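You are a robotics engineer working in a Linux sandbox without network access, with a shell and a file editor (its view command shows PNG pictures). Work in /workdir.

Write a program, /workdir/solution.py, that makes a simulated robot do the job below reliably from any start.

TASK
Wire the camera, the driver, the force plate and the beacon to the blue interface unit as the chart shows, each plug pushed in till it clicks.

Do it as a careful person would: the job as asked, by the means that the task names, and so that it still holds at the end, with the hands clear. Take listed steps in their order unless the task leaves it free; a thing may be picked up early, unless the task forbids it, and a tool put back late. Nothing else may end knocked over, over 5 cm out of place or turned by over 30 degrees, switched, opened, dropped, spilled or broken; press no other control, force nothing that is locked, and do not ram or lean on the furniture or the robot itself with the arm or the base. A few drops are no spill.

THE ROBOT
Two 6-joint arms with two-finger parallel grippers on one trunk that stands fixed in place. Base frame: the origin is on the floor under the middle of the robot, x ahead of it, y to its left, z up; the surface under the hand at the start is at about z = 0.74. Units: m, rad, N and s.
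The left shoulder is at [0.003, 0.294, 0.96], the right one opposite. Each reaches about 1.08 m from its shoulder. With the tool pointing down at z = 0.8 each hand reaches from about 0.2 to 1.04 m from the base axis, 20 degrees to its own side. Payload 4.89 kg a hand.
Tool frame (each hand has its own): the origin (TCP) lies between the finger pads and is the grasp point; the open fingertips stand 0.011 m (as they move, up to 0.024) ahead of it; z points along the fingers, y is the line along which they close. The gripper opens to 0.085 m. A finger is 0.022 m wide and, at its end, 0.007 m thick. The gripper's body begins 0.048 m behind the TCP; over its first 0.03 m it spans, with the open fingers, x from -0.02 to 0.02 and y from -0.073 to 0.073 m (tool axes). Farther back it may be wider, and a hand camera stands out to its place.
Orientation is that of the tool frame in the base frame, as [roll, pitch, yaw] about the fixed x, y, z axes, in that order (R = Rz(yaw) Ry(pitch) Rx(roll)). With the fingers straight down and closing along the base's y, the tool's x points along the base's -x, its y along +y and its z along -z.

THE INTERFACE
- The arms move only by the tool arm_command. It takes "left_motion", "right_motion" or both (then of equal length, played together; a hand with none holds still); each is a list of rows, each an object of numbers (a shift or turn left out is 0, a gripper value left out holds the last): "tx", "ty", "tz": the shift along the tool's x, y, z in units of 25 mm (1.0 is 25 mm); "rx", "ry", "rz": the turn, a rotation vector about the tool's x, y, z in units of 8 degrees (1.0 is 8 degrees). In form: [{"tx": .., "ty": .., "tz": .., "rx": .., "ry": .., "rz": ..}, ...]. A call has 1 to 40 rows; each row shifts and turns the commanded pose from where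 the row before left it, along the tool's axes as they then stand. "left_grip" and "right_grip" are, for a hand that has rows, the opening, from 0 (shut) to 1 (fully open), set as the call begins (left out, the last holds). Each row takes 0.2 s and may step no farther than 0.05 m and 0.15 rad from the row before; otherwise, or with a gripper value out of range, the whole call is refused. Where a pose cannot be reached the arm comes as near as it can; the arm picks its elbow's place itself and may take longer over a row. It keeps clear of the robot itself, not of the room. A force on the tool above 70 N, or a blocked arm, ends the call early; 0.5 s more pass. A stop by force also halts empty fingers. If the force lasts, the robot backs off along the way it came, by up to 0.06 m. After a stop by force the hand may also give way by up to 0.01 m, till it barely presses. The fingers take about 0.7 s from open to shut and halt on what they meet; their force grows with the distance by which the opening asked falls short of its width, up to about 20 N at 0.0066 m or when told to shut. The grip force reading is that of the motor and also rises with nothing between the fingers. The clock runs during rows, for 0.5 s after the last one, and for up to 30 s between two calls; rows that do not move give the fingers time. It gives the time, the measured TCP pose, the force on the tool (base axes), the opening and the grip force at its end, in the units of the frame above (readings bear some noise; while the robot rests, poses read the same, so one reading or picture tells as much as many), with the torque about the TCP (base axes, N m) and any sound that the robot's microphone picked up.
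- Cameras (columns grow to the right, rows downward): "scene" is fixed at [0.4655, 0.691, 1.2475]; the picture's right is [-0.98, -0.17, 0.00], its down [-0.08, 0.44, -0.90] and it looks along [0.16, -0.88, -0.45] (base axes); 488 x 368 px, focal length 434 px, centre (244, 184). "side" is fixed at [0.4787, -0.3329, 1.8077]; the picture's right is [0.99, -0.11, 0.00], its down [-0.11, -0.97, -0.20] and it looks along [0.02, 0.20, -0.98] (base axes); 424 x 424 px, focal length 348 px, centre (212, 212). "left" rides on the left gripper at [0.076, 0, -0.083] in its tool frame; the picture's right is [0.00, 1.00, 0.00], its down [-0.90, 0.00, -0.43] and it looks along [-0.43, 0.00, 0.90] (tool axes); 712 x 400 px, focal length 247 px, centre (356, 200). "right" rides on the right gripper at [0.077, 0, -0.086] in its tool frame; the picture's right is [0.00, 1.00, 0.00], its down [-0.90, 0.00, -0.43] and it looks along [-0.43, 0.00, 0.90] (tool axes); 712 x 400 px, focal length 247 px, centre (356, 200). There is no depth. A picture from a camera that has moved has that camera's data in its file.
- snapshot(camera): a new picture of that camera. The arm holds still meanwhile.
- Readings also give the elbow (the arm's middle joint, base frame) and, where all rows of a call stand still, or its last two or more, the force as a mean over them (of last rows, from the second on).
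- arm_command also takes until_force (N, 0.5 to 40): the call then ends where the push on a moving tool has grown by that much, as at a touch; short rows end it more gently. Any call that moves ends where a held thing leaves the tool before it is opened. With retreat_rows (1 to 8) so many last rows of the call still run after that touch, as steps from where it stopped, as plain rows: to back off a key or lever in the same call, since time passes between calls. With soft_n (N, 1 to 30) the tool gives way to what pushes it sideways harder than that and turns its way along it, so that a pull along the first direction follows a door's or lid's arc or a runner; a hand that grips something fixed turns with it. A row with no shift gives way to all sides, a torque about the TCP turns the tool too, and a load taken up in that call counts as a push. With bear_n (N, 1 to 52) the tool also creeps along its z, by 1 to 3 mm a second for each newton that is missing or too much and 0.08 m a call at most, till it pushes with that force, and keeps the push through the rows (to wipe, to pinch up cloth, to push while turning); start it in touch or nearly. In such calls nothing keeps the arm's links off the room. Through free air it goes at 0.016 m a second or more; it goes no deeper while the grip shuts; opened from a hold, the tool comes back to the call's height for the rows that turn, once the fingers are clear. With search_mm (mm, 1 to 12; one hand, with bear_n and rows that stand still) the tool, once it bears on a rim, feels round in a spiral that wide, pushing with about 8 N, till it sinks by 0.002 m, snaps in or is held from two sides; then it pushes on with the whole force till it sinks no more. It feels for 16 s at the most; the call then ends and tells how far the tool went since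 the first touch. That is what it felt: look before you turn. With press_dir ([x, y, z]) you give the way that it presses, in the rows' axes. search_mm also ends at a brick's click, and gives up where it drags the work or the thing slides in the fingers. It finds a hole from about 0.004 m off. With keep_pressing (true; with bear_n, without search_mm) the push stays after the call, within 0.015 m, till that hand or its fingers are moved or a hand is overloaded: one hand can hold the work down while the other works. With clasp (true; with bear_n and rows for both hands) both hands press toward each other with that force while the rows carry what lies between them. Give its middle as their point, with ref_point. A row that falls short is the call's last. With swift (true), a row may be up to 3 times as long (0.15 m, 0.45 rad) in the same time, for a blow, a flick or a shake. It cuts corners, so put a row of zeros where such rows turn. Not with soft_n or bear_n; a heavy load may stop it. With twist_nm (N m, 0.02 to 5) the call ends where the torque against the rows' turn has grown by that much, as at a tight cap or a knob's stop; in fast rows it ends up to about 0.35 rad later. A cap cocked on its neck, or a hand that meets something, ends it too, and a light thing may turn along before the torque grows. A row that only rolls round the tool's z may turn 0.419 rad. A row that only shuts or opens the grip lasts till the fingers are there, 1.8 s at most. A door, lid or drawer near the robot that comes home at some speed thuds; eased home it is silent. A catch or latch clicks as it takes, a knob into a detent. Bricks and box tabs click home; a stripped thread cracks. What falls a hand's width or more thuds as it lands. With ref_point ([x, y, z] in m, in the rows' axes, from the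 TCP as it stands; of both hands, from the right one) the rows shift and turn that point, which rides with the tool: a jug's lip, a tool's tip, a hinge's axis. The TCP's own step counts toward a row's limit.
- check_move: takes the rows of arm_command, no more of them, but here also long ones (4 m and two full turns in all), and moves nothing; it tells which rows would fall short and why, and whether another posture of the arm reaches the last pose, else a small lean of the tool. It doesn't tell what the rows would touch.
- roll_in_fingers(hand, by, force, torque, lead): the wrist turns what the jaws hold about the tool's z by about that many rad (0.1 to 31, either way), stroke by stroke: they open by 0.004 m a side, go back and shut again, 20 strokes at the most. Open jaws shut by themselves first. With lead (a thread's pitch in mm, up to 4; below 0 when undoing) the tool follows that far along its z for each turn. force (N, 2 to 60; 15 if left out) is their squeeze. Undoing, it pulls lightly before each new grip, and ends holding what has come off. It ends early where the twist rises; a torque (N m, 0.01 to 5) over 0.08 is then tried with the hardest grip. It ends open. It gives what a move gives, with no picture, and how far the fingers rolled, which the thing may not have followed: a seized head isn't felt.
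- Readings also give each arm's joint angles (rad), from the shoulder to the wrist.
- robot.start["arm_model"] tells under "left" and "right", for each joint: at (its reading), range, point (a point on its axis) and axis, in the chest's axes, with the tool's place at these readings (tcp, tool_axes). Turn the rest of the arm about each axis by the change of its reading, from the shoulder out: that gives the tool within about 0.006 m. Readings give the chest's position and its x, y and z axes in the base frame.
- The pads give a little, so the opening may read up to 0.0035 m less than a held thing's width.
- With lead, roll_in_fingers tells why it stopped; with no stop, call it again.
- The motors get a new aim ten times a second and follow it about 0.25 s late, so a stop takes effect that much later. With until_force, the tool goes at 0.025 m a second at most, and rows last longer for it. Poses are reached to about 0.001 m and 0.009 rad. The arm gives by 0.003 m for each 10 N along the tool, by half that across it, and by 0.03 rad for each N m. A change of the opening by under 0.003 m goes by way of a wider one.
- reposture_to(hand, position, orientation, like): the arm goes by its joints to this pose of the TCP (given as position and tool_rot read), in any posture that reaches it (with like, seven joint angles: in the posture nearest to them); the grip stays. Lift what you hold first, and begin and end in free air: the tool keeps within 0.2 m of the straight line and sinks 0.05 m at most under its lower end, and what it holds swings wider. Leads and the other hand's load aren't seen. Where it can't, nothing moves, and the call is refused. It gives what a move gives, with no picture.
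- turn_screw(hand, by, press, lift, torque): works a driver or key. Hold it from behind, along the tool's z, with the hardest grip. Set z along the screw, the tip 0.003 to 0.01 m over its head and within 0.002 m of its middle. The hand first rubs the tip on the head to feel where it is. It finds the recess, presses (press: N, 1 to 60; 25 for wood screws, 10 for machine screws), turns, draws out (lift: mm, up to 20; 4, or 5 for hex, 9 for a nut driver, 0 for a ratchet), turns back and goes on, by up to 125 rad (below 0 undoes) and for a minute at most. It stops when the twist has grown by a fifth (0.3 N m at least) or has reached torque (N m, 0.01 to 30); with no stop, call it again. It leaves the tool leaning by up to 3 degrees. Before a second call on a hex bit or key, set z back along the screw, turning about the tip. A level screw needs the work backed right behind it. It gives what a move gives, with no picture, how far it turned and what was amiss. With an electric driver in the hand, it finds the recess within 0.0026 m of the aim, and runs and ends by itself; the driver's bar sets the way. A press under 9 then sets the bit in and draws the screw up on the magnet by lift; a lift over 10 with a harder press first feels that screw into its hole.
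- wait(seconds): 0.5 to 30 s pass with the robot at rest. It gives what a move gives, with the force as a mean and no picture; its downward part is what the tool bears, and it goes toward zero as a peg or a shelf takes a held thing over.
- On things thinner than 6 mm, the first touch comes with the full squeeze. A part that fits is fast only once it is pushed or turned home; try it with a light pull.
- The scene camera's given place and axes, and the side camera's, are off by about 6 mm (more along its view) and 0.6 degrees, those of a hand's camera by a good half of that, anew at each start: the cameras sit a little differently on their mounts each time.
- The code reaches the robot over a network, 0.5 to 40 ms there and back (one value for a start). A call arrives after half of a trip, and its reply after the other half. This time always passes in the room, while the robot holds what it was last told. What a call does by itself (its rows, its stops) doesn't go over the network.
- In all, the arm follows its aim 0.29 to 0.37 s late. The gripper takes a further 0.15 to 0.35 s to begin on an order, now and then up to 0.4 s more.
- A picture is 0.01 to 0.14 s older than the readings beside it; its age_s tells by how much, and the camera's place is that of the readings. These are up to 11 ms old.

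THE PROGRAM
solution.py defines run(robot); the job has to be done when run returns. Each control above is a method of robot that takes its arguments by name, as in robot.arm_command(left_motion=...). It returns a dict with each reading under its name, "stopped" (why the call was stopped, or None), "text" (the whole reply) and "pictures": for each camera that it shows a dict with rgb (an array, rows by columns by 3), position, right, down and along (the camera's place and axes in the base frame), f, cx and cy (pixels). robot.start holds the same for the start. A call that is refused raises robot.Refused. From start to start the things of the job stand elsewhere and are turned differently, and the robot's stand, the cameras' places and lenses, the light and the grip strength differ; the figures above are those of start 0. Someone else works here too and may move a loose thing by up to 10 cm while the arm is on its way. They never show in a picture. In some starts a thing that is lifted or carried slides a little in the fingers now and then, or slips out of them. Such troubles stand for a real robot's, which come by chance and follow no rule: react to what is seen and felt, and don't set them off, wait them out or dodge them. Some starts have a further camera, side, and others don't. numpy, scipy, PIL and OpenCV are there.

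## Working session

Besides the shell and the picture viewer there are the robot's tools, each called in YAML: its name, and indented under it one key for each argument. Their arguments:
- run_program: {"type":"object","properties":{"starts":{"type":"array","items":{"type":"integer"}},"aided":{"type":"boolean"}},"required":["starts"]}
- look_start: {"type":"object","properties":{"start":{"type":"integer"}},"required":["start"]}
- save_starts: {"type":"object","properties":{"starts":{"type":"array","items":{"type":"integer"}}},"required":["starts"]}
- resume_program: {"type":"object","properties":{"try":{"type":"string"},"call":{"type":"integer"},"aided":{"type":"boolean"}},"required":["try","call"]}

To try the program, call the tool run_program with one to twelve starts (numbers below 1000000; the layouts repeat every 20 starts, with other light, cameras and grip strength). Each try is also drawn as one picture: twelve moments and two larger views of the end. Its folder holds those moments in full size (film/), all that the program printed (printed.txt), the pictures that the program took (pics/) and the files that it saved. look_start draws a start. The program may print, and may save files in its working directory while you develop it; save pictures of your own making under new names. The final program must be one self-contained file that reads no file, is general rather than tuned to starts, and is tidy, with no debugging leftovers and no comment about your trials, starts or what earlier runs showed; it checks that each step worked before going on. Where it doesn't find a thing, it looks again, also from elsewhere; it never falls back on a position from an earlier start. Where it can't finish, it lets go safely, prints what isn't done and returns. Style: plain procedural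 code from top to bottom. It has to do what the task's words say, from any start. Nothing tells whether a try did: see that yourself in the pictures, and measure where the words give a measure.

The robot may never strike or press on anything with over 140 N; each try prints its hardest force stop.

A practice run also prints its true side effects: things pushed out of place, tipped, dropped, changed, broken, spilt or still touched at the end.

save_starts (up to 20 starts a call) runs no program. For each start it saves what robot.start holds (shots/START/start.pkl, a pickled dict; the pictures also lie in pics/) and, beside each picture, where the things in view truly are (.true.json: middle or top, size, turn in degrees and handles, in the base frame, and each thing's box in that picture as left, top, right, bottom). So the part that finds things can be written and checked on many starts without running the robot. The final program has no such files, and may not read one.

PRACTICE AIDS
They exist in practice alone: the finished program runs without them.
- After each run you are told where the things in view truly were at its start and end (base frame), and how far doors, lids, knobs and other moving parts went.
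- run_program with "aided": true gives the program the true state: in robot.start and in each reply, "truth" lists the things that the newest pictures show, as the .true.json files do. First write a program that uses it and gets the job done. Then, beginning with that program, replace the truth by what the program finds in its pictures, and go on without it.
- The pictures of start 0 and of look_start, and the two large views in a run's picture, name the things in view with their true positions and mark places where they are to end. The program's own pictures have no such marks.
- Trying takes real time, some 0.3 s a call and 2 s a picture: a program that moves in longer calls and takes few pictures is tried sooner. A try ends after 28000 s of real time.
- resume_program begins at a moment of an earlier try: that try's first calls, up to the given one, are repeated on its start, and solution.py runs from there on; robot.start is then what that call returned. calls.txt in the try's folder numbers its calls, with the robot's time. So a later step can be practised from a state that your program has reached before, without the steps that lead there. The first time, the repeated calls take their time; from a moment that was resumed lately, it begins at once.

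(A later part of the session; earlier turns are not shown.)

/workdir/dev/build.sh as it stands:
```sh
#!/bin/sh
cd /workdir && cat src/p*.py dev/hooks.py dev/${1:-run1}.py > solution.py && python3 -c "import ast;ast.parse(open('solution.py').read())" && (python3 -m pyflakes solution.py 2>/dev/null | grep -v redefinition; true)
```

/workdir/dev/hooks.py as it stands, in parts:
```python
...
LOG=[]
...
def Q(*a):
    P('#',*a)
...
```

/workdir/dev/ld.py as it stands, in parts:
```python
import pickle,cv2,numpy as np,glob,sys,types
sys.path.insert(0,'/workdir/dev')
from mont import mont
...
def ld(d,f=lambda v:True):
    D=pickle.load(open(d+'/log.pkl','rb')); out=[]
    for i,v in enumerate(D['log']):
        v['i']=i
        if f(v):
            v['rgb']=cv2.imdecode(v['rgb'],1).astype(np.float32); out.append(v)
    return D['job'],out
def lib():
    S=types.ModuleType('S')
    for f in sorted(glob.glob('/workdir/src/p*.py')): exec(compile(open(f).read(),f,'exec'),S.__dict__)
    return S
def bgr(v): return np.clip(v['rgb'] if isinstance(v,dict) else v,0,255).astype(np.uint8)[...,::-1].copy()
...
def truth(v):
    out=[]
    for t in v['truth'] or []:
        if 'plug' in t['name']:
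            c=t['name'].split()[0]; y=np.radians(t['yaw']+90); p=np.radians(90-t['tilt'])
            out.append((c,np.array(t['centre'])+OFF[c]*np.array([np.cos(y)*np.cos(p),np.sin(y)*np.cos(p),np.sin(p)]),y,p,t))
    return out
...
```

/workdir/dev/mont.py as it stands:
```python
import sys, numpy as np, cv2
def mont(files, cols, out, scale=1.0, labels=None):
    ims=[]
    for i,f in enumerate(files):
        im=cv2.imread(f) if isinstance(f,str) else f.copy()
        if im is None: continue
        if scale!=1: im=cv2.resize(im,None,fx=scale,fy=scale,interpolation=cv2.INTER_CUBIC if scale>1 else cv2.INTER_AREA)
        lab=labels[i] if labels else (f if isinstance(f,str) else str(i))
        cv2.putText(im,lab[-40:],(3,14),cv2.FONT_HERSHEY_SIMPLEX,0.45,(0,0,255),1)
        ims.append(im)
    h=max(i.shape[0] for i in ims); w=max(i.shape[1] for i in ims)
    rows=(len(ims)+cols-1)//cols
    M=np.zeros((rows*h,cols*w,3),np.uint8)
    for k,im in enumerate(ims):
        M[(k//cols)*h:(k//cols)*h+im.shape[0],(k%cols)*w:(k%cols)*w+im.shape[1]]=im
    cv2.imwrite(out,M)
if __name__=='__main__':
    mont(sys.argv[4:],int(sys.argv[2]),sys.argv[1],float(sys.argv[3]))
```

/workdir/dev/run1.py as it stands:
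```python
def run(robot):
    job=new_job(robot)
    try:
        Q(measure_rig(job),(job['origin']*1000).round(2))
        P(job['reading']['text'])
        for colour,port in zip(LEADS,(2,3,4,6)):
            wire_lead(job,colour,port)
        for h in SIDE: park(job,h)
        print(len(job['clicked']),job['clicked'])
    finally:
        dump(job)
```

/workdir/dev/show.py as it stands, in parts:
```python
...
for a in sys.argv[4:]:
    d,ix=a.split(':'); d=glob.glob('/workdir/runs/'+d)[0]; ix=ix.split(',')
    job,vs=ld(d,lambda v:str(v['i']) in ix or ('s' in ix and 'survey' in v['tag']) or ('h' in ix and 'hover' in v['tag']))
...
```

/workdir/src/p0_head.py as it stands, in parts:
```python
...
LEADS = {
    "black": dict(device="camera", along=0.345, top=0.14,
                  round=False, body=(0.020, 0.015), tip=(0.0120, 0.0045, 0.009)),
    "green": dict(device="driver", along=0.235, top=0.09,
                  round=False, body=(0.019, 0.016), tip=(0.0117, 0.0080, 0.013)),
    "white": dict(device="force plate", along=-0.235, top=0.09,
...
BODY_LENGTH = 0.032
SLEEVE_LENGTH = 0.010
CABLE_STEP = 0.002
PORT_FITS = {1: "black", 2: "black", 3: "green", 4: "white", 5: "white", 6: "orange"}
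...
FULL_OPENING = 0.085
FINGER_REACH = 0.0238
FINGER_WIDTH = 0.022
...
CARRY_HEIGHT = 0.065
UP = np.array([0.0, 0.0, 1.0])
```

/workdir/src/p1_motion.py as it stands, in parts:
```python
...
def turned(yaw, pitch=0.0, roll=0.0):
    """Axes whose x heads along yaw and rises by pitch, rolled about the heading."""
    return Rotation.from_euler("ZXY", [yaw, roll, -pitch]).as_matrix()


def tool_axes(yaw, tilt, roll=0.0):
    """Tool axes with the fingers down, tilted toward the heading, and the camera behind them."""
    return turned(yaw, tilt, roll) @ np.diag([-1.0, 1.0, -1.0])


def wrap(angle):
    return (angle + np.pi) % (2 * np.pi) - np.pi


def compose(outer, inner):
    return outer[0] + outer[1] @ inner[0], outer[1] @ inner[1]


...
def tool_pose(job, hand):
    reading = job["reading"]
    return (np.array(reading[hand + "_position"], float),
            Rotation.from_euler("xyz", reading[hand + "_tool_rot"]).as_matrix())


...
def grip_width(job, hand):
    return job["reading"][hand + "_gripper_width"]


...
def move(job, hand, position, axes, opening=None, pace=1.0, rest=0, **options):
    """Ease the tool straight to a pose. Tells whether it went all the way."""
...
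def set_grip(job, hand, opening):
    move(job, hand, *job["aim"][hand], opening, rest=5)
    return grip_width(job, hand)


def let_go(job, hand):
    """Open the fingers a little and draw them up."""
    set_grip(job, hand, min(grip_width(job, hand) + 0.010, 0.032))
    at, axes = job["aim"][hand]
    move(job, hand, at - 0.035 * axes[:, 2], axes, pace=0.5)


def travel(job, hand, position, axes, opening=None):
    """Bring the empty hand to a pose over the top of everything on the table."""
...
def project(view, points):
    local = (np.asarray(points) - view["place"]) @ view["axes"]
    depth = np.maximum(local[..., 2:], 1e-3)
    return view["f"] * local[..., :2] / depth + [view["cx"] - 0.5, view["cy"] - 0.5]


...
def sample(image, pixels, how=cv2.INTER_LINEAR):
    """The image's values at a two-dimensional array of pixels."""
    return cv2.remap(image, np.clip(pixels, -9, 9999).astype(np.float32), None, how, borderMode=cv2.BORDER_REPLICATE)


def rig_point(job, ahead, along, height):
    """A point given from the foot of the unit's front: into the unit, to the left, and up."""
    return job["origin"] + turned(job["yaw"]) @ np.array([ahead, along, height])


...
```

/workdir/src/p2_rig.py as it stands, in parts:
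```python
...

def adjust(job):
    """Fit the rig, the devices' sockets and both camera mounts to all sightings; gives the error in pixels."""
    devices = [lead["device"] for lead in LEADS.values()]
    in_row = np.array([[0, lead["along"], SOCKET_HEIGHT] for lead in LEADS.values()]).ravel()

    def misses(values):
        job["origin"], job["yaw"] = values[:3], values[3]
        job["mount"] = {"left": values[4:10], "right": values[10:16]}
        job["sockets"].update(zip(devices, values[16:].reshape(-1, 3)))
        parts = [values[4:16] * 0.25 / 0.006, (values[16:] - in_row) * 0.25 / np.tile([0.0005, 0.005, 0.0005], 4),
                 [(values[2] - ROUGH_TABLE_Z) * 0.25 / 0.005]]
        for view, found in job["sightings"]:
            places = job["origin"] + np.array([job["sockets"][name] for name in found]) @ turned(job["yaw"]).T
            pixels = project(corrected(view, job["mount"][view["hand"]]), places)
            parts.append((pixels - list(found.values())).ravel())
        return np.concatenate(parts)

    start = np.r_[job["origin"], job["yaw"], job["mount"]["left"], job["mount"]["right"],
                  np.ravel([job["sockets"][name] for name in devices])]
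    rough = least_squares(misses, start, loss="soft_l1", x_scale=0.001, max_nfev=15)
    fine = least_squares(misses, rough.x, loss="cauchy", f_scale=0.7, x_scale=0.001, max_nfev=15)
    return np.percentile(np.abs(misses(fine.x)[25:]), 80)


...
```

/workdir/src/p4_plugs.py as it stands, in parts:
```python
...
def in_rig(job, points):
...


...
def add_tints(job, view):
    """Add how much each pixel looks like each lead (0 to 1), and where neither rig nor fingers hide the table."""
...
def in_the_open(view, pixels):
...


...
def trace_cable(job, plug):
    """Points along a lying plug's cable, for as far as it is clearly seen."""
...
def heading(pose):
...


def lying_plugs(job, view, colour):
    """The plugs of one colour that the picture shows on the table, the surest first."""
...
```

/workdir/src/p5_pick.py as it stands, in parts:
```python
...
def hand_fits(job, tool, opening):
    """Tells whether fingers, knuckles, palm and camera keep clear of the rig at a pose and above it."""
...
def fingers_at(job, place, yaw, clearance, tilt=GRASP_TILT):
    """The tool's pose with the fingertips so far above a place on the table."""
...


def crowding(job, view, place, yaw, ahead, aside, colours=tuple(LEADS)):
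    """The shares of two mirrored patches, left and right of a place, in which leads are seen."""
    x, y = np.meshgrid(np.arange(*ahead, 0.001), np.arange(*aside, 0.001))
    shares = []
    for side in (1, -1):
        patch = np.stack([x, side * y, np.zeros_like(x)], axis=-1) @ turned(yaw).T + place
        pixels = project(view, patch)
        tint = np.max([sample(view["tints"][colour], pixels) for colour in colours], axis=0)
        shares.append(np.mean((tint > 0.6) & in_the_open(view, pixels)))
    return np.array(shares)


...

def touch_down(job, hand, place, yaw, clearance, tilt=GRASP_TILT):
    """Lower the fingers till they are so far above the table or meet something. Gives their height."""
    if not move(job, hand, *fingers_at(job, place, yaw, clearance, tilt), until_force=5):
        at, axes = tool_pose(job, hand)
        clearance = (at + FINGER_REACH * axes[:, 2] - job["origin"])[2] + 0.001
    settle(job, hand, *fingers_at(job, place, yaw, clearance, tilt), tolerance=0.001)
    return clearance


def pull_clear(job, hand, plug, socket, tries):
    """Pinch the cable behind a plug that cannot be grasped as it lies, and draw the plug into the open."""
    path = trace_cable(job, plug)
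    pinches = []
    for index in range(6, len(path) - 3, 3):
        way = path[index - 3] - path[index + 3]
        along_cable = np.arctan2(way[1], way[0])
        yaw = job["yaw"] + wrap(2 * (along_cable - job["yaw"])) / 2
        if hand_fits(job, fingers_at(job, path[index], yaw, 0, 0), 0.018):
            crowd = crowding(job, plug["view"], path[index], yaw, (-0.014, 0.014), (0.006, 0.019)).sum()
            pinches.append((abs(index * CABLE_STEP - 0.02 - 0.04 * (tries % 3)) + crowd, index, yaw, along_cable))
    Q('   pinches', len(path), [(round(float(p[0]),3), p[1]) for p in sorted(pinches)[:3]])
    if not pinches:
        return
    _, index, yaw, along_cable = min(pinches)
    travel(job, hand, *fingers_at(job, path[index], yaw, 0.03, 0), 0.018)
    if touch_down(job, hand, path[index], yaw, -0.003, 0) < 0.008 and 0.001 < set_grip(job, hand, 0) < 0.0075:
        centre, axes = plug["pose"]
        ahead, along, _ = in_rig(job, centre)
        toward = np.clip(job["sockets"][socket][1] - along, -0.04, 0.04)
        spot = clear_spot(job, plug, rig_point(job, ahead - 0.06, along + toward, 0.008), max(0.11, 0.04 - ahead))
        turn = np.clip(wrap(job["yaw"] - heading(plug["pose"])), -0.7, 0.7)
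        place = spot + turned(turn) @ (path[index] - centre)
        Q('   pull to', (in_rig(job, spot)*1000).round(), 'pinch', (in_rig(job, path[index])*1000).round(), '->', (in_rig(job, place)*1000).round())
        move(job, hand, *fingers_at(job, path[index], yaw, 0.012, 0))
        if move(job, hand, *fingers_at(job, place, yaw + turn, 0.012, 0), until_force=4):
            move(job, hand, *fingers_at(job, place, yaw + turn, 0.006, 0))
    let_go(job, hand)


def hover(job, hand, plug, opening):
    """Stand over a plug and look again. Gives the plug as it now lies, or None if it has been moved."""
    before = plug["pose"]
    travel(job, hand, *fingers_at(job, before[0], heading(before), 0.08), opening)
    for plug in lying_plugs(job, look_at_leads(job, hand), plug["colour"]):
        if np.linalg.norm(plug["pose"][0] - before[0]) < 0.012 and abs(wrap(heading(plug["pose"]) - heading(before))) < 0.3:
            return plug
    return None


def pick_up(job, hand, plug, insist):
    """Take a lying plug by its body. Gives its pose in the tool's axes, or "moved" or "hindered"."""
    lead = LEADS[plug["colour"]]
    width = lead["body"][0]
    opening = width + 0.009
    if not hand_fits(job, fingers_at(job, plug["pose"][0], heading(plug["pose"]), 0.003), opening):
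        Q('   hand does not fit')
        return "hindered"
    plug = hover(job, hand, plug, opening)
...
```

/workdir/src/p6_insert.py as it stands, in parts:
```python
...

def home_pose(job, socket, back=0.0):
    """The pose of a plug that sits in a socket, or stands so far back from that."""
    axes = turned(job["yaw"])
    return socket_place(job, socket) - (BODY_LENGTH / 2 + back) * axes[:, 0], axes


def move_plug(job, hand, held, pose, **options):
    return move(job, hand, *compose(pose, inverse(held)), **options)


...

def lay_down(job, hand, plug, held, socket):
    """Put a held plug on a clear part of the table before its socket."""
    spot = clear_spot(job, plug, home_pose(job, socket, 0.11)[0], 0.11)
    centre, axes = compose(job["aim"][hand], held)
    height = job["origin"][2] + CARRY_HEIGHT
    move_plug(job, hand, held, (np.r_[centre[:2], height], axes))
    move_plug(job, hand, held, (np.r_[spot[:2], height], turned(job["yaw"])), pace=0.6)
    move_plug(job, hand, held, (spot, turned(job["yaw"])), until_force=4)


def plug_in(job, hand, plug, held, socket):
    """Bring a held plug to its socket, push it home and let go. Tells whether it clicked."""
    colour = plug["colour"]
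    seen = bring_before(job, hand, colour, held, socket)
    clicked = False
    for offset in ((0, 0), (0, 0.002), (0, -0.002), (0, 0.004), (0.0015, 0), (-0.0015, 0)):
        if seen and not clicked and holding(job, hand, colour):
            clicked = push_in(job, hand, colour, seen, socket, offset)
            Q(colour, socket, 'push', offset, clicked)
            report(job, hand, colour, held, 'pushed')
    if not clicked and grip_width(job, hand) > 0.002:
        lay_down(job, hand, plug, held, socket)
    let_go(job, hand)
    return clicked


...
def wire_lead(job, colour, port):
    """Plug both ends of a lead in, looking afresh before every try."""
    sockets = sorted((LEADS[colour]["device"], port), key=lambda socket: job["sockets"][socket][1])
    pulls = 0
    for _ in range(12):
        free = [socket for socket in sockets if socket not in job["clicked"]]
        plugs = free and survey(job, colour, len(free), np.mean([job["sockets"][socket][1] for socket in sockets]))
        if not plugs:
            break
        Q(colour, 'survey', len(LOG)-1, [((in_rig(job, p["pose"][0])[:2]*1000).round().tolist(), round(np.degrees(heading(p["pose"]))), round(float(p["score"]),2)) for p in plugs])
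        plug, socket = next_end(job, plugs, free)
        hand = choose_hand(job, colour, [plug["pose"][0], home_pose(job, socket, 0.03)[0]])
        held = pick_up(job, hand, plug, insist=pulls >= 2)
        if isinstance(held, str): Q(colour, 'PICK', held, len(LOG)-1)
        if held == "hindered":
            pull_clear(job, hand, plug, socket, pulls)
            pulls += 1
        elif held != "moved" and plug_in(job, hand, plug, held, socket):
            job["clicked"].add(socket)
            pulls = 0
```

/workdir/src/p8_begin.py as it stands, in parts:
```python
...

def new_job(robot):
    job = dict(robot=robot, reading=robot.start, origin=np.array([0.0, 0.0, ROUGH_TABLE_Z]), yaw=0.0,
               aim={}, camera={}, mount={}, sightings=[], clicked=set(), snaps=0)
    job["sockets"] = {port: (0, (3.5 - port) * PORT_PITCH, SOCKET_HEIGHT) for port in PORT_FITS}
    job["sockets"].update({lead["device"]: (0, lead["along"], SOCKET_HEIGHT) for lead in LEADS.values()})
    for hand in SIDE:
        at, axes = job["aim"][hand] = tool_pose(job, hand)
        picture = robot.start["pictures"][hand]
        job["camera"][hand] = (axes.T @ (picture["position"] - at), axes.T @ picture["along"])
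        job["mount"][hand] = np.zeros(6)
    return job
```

View /workdir/v/a.png

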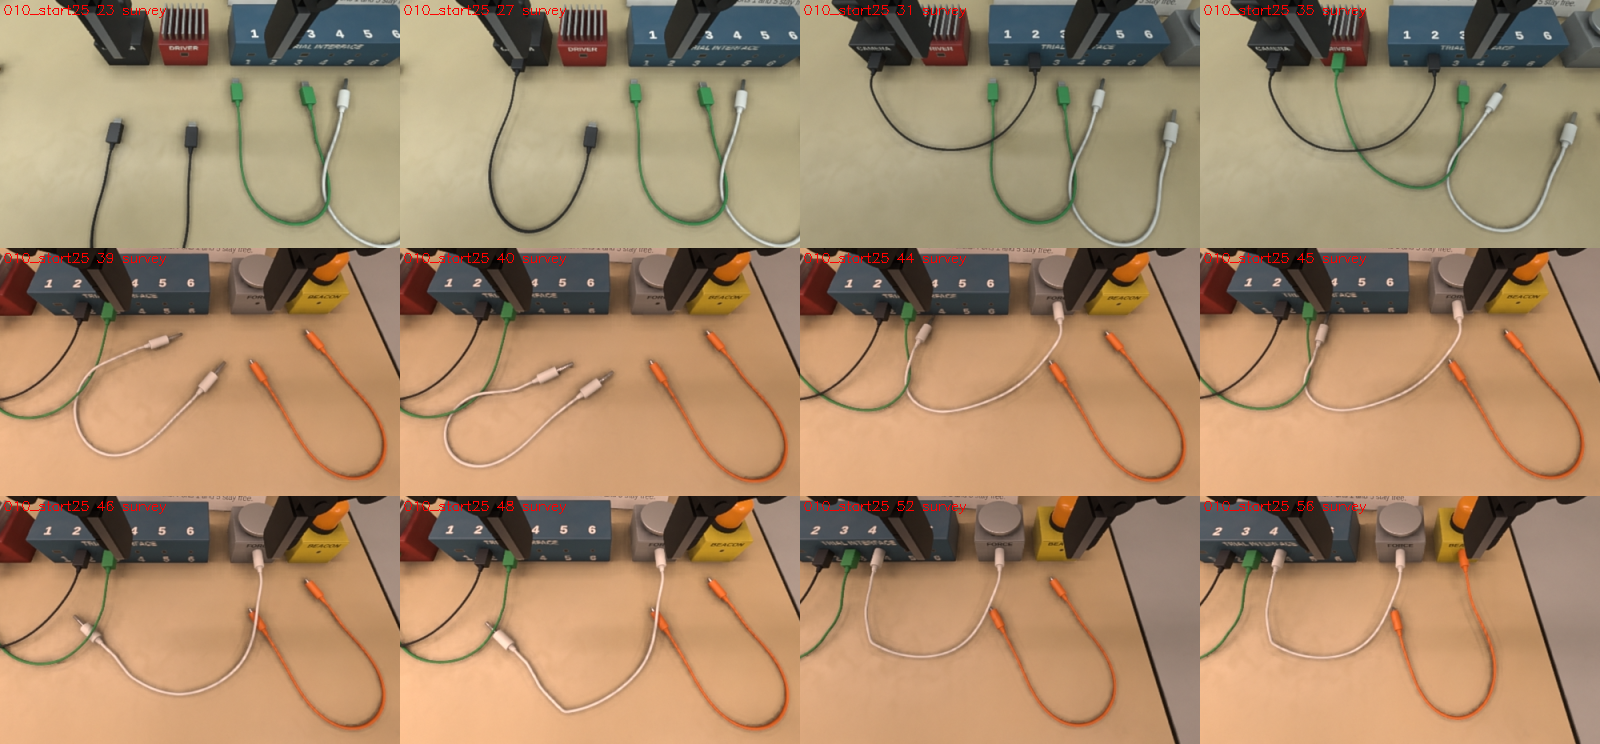

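```bash
cd /workdir && cat > dev/zoom.py <<'E'
# zoom.py out cols scale dir:idx,...  -> crop round the fingers
import sys; sys.path.insert(0,'/workdir/dev')
from ld import *
ims=[];labs=[]
for a in sys.argv[4:]:
    d,ix=a.split(':'); d=glob.glob('/workdir/runs/'+d)[0]; ix=ix.split(',')
    job,vs=ld(d,lambda v:str(v['i']) in ix or v.get('what') in ix or ('h' in ix and 'hover' in v['tag']))
    for v in vs:
        ims.append(bgr(v)[90:290,256:456][::-1,::-1].copy()); labs.append(d.split('/')[-1].replace('_start','/')+' %d '%v['i']+v.get('what',''))
mont(ims,int(sys.argv[2]),'/workdir/v/'+sys.argv[1]+'.png',float(sys.argv[3]),labs)
E
python3 dev/zoom.py a 4 2 010*25:47,49,57 010*23:36,54 010*27:29,32,33; grep -n -B3 -A12 'pull to \[-110.  -24' runs/010_start25/out.txt | cut -c1-140
```

```text
343-    settle r [691.5 -97.6 769. ] e [-0.9  1.3 -0. ] [0.3 0.3 0.1]   F [0.6 0.1 1.7] w 0.0184 0.0 t 429.1 
344-    settle r [691.5 -97.6 769. ] e [-0.4  0.1  0.2] [0.3 0.3 0.1]   F [0.9 0.6 1. ] w 0.0184 0.1 t 430.2 
345-    set_grip r [691.5 -97.6 769. ] e [-0.3  0.1  0.5] [0.3 0.3 0.2]   F [0.4 0.2 0.9] w 0.0031 42.1 t 432.4 
346:#    pull to [-110.  -24.    8.] pinch [-90.  22.   4.] -> [-162.  -25.    4.]
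347-    pull_clear r [691.5 -97.6 776. ] e [-1.1 -1.1 -0.8] [0.3 0.3 0.2]   F [-1.1  0.2 -0.9] w 0.0031 41.7 t 433.5 
348-    pull_clear r [ 619.9 -144.8  776. ] e [66.6 42.4 -0.1] [  0.3  -0.1 -17.7] NOT_ARRIVED stopped in row 3 (right hand): the force on t
349-    set_grip r [ 686.5 -102.4  775.9] e [-0.7  0.4 -0.4] [-0.1  0.5  0. ]   F [ 0.2  0.1 -0.1] w 0.0135 0.1 t 437.0 
350-    let_go r [ 686.4 -102.6  810.9] e [-1.1 -0.4  0. ] [-0.1  0.5  0. ]   F [0.2 0.  0.7] w 0.0135 0.0 t 438.9 
351-    travel r [ 686.4 -102.6  910.2] e [-0.3 -0.8 -1.2] [-0.1  0.3  0. ]   F [-0.2  0.8  0. ] w 0.0135 0.1 t 440.9 
352-    travel r [ 654.  -250.4  978.5] e [-0.5 -1.2  0.7] [0.  0.3 0. ]   F [ 0.5 -0.1  0.8] w 0.0851 0.1 t 443.8 
353-  look 45 r look_at<survey<wire_lead
354-# white survey 45 [([-42.0, 9.0], -6, 0.95)]
355-#    hand does not fit
356-# white PICK hindered 45
357-#    pinches 108 [(0.03, 45), (0.035, 15), (0.036, 48)]
358-    travel r [ 627.4 -107.7  910.2] e [-0.2 -0.4 -0.2] [-0.   0.4  0. ]   F [-1.7 -0.8 -0.6] w 0.0176 0.0 t 447.7 
```

View /workdir/v/a.png

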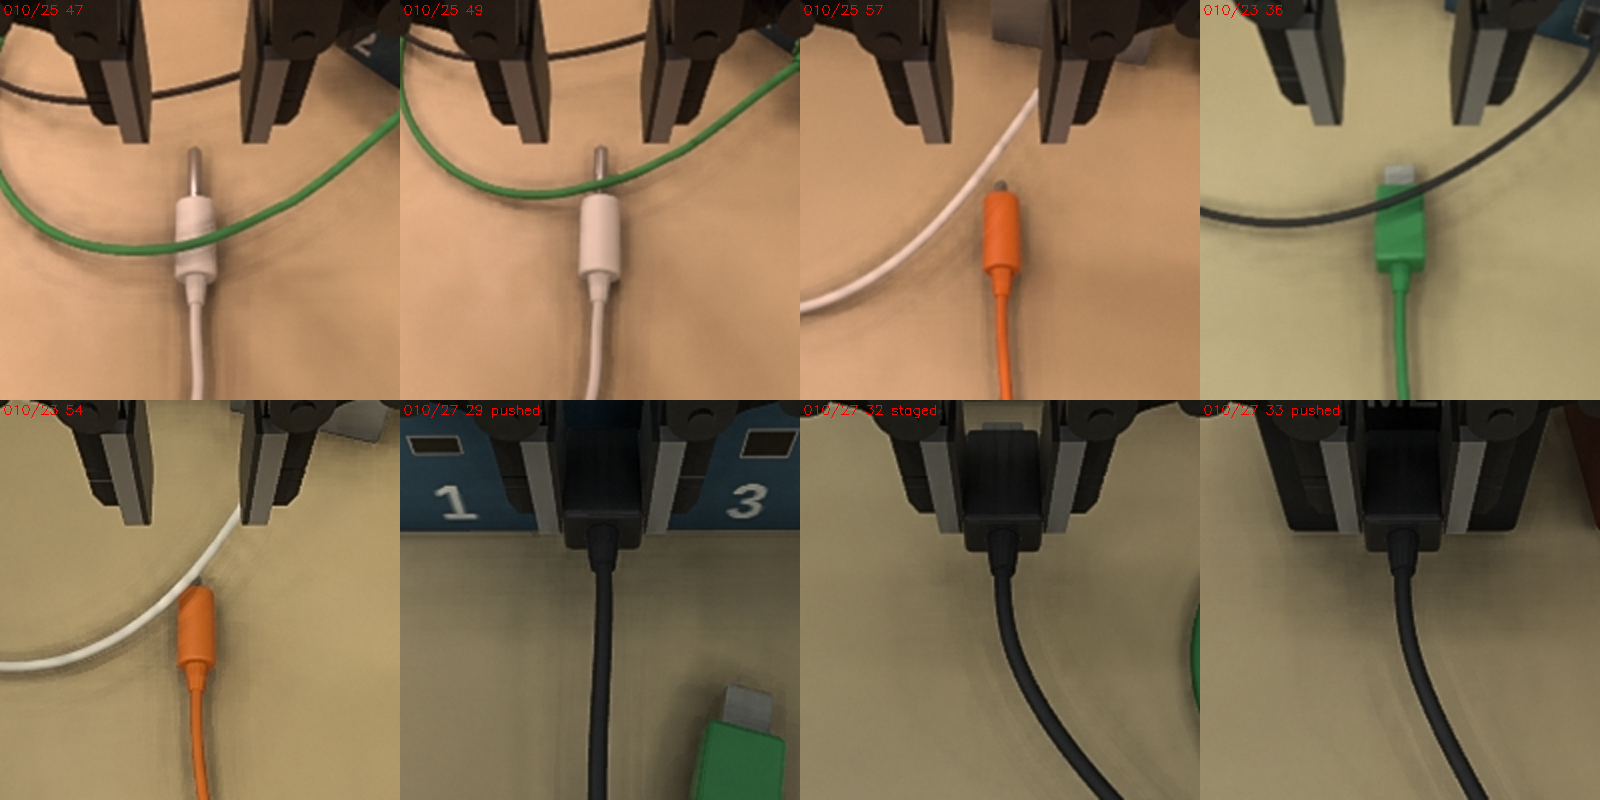

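```bash
cd /workdir && python3 - <<'E'
p='/workdir/src/p5_pick.py'; s=open(p).read()
a=s.index('def crowding'); b=s.index('def touch_down')
s=s[:a]+'''def leads_beside(view, place, yaw, ahead, aside, colours=tuple(LEADS)):
    """Where leads are seen in two mirrored patches left and right of a place: side by aside by ahead, per mm."""
    x, y = np.meshgrid(np.arange(*ahead, 0.001), np.arange(*aside, 0.001))
    patches = []
    for side in (1, -1):
        pixels = project(view, np.stack([x, side * y, np.zeros_like(x)], axis=-1) @ turned(yaw).T + place)
        tint = np.max([sample(view["tints"][colour], pixels) for colour in colours], axis=0)
        patches.append((tint > 0.6) & in_the_open(view, pixels))
    return np.array(patches)


def clear_poses(job, plug, near):
    """Poses for a plug on the open table; those come first that are free of other leads and near a place."""
    others = [colour for colour in LEADS if colour != plug["colour"]]
    rated = []
    for ahead, shift in itertools.product(np.arange(-0.21, -0.1, 0.02), np.arange(-0.1, 0.11, 0.02)):
        spot = rig_point(job, ahead, np.clip(in_rig(job, near)[1] + shift, -0.38, 0.38), 0.008)
        cost = np.linalg.norm(spot - near)
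        cost += 4 * leads_beside(plug["view"], spot, job["yaw"], (-0.03, 0.04), (0, 0.03), others).mean()
        rated += [(cost + 0.04 * abs(turn), (spot, turned(job["yaw"] + turn))) for turn in (0, -0.35, 0.35, -0.7, 0.7)]
    return [pose for _, pose in sorted(rated, key=lambda pair: pair[0])]


'''+s[b:]
a=s.index('def pull_clear'); b=s.index('def hover')
s=s[:a]+'''def choose_pinch(job, plug, wanted):
    """A free stretch of cable about so far behind a plug. Gives its pose, heading for the plug, and that distance."""
    path = trace_cable(job, plug)
    rated = []
    for index in range(6, len(path) - 3, 3):
        way = path[index - 3] - path[index + 3]
        yaw = np.arctan2(way[1], way[0])
        if hand_fits(job, fingers_at(job, path[index], facing_rig(job, yaw), 0, 0), PINCH_OPENING):
            crowd = leads_beside(plug["view"], path[index], yaw, (-0.014, 0.014), (0.006, 0.019)).mean()
            rated.append((abs(index * CABLE_STEP - wanted) + 2 * crowd, index, yaw))
    if not rated:
        return None, 0.0
    _, index, yaw = min(rated)
    return (path[index], turned(yaw)), index * CABLE_STEP


def facing_rig(job, yaw):
    """The heading or its opposite, whichever points toward the rig."""
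    return job["yaw"] + wrap(2 * (yaw - job["yaw"])) / 2


def stays_slack(job, colour, pose, used):
    """Tells whether a cable that leaves a pose backward, with a length used up, still reaches its seated end."""
    tail = pose[0] - 0.03 * pose[1][:, 0]
    return all(np.linalg.norm(tail - home_pose(job, socket, 0.056)[0]) < CABLE_LENGTH - used - 0.09
               for socket, seated in job["clicked"].items() if seated == colour)


def pull_clear(job, hand, plug, socket, tries):
    """Pinch the cable behind a plug that cannot be grasped as it lies, and draw the plug into the open."""
    pinch, used = choose_pinch(job, plug, 0.02 + 0.03 * (tries % 3))
    if pinch is None:
        return
    centre, yaw = plug["pose"][0], facing_rig(job, heading(pinch))
    ahead, along, _ = in_rig(job, centre)
    near = rig_point(job, ahead - 0.06, along + np.clip(job["sockets"][socket][1] - along, -0.04, 0.04), 0.008)
    for pose in clear_poses(job, plug, near):
        turn = np.clip(wrap(heading(pose) - heading(plug["pose"])), -0.7, 0.7)
        goal = compose((pose[0], turned(turn)), (pinch[0] - centre, pinch[1]))
        pulling = (goal[0] - pinch[0]) @ pinch[1][:, 0] < 0 and np.linalg.norm(pose[0] - centre) > 0.03
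        if pulling and in_rig(job, goal[0])[0] > -0.3 and stays_slack(job, plug["colour"], goal, used):
            break
    else:
        Q('   no pull goal')
        return
    Q('   pull to', (in_rig(job, pose[0])*1000).round(), round(turn,2), 'pinch', used, (in_rig(job, pinch[0])*1000).round(), '->', (in_rig(job, goal[0])*1000).round())
    travel(job, hand, *fingers_at(job, pinch[0], yaw, 0.03, 0), PINCH_OPENING)
    if touch_down(job, hand, pinch[0], yaw, -0.003, 0) < 0.009 and 0.002 < set_grip(job, hand, 0.001) < 0.0075:
        drawn = pinch[0] + 0.5 * ((goal[0] - pinch[0]) @ pinch[1][:, 0]) * pinch[1][:, 0]
        for place, share, clearance in ((drawn, 0, 0.012), (goal[0], 1, 0.012), (goal[0], 1, 0.005)):
            tool = fingers_at(job, place, yaw + share * turn, clearance, 0)
            if hand_fits(job, tool, 0.005) and not move(job, hand, *tool, until_force=4):
                break
    let_go(job, hand)


'''+s[b:]
a=s.index('def pick_up')
s=s[:a]+'''def plan_landing(plug):
    """Tells whether a cable lies across a plug, and how far behind it the fingers find room (None for nowhere)."""
    lead = LEADS[plug["colour"]]
    top, yaw, edge = plug["pose"][0] + 0.009 * UP, heading(plug["pose"]), lead["body"][0] / 2
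    reach = (-0.07, BODY_LENGTH / 2 + lead["tip"][2] + 0.008)
    ahead = np.arange(*reach, 0.001)
    sides = leads_beside(plug["view"], top, yaw, reach, (edge + 0.002, edge + 0.011)).sum(axis=1) > 2
    others = [colour for colour in LEADS if colour != plug["colour"]]
    above = leads_beside(plug["view"], top, yaw, reach, (0, 0.004), others).sum(axis=(0, 1)) > 3
    above &= ahead < BODY_LENGTH / 2 - 0.002
    on_plug = ahead > -0.018
    if not (above[on_plug].any() or sides[:, on_plug].any(axis=1).all()):
        return False, 0.0
    taken = ahead[above | sides.any(axis=0)]
    return True, next((back for back in np.arange(0, 0.055, 0.002) if abs(taken + back).min() > 0.016), None)


def pick_up(job, hand, plug, insist):
    """Take a lying plug by its body. Gives its pose in the tool's axes, or "moved" or "hindered"."""
    lead = LEADS[plug["colour"]]
    width = lead["body"][0]
    opening = width + 0.009
    if not hand_fits(job, fingers_at(job, plug["pose"][0], heading(plug["pose"]), 0.003), opening):
        Q('   hand does not fit')
        return "hindered"
    plug = hover(job, hand, plug, opening)
    if plug is None:
        return "moved"
    centre, forward, yaw = plug["pose"][0], plug["pose"][1][:, 0], heading(plug["pose"])
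    place = centre - 0.0015 * forward
    crossed, back = plan_landing(plug)
    if crossed: Q('   crossed', back, 'view', len(LOG) - 1)
    if back is None or not hand_fits(job, fingers_at(job, place - back * forward, yaw, 0.003), opening):
        if not insist:
            return "hindered"
        back = 0.0
    move(job, hand, *fingers_at(job, place - back * forward, yaw, 0.028))
    if back > 0 and touch_down(job, hand, place - back * forward, yaw, 0.006) < 0.0075:
        move(job, hand, *fingers_at(job, place, yaw, 0.006), until_force=4)
    for clearance in (0.003, 0.006):
        if touch_down(job, hand, place, yaw, clearance) > 0.0075:
            break
        if abs(set_grip(job, hand, 0) - width) < 0.0015:
            at, axes = tool_pose(job, hand)
            held = (axes.T @ (centre - at) * [1, 0, 1], tool_axes(0, np.arcsin(-axes[2, 0])).T)
            if crossed:
                move(job, hand, at - (back + lead["tip"][2] + 0.016) * forward + 0.002 * UP, axes, until_force=3)
            return held
        Q('   width', grip_width(job, hand))
        set_grip(job, hand, opening)
    at, axes = job["aim"][hand]
    move(job, hand, at + 0.05 * UP, axes)
    return "hindered"


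'''
open(p,'w').write(s)
p='/workdir/src/p6_insert.py'; s=open(p).read()
a=s.index('def lay_down'); b=s.index('def plug_in')
s=s[:a]+'''def lay_down(job, hand, plug, held, socket):
    """Put a held plug on a clear part of the table before its socket."""
    poses = clear_poses(job, plug, home_pose(job, socket, 0.1)[0])
    goal = next((pose for pose in poses if stays_slack(job, plug["colour"], pose, 0.01)), poses[0])
    centre, axes = compose(job["aim"][hand], held)
    height = job["origin"][2] + CARRY_HEIGHT
    move_plug(job, hand, held, (np.r_[centre[:2], height], axes))
    move_plug(job, hand, held, (np.r_[goal[0][:2], height], goal[1]), pace=0.6)
    move_plug(job, hand, held, goal, until_force=4)


'''+s[b:]
s=s.replace('job["clicked"].add(socket)','job["clicked"][socket] = colour')
a=s.index('def home_pose'); b=s.index('def move_plug')
hp=s[a:b]; s=s[:a]+s[b:]
open(p,'w').write(s)
p='/workdir/src/p2_rig.py'; s=open(p).read()
s=s.replace('def adjust(job)',hp+'def adjust(job)')
open(p,'w').write(s)
p='/workdir/src/p0_head.py'; s=open(p).read()
s=s.replace('CABLE_STEP','CABLE_LENGTH = 0.37\nCABLE_STEP').replace('FINGER_REACH =','PINCH_OPENING = 0.018\nFINGER_REACH =')
open(p,'w').write(s)
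E
sed -i 's/clicked=set()/clicked={}/' src/p8_begin.py; sed -i "s/print(len(job\['clicked'\]),job\['clicked'\])/print(len(job['clicked']))/" dev/run1.py; dev/build.sh
cat > dev/evalland.py <<'E'
import sys; sys.path.insert(0,'/workdir/dev')
from ld import *
S=lib(); ims=[];labs=[];n=0
for d in sorted(glob.glob(sys.argv[1])):
    job,vs=ld(d,lambda v:'hover' in v['tag'])
    for v in vs:
        job['clicked']={s:'' for s in v.get('clicked',[])}
        S.add_tints(job,v)
        t=min(truth(v),key=lambda t:np.linalg.norm(t[1]-v['tool'][0]))
        ps=[p for p in S.lying_plugs(job,v,t[0]) if np.linalg.norm(p['pose'][0]-t[1])<0.012]
        r=S.plan_landing(ps[0]) if ps else 'none'; n+=1
        if r!=(False,0.0): ims.append(bgr(v)[90:290,256:456][::-1,::-1].copy()); labs.append(d[5:8]+d[-2:]+' %d %s'%(v['i'],r[1] and round(float(r[1]),3)))
print(n); mont(ims,6,'/workdir/v/a.png',1.3,labs)
E
python3 dev/evalland.py 'runs/0[01][089]*'
```

```text
Traceback (most recent call last):
  File "/workdir/dev/evalland.py", line 12, in <module>
    if r!=(False,0.0): ims.append(bgr(v)[90:290,256:456][::-1,::-1].copy()); labs.append(d[5:8]+d[-2:]+' %d %s'%(v['i'],r[1] and round(float(r[1]),3)))
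                                                                                                                                       ~~~~~^^^^^^
ValueError: could not convert string to float: 'o'
```

View /workdir/v/a.png

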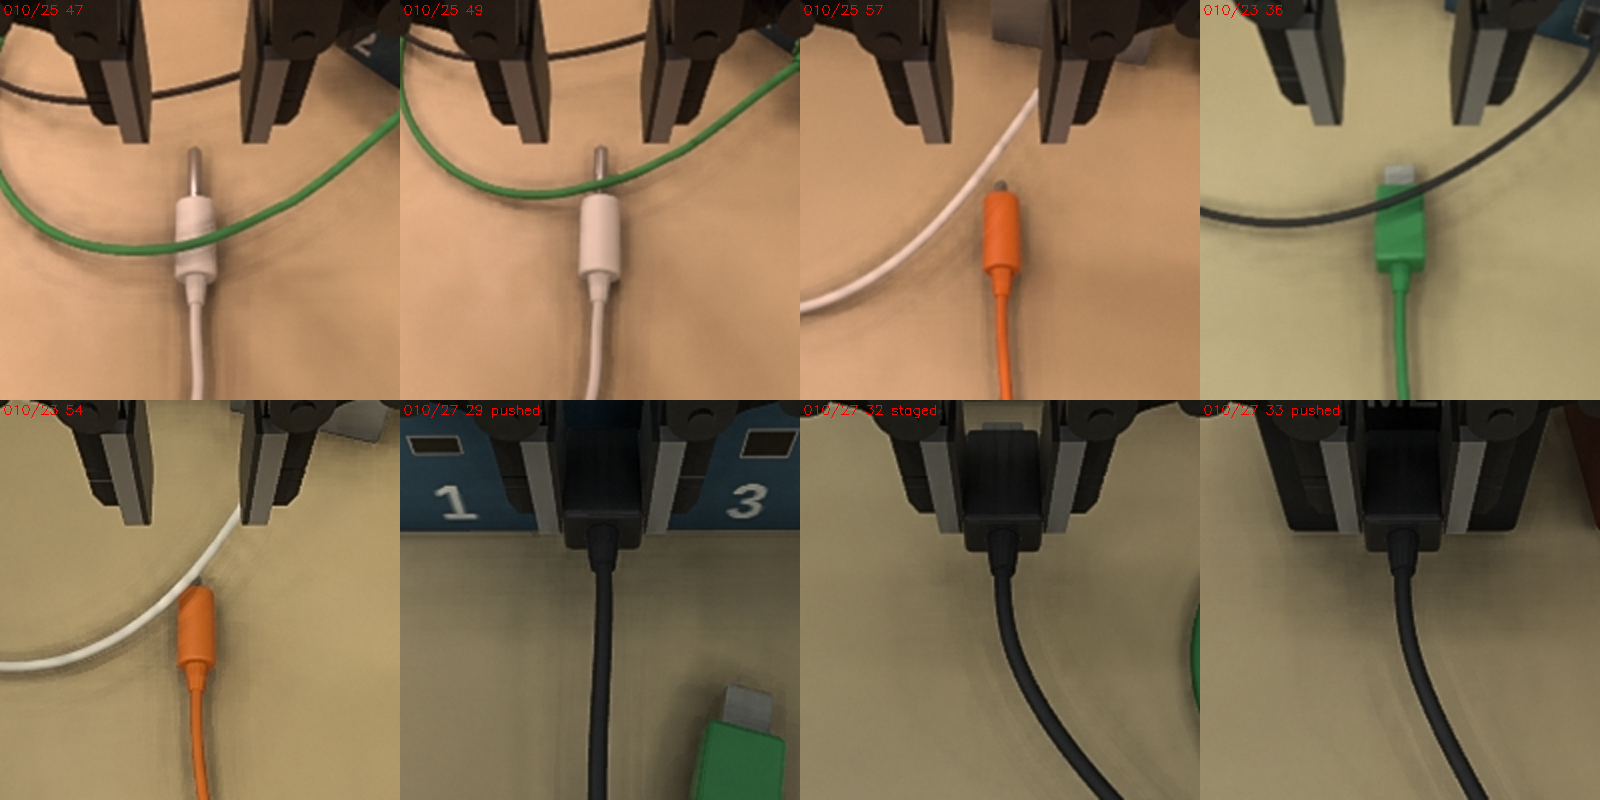

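```bash
cd /workdir && sed -i "s/else 'none'/else (0,-1)/; s/np.linalg.norm(t\[1\]-v\['tool'\]\[0\])/np.linalg.norm((t[1]-v['tool'][0])[:2])/" dev/evalland.py && python3 dev/evalland.py 'runs/0[01][089]*'
```

```text
104
```

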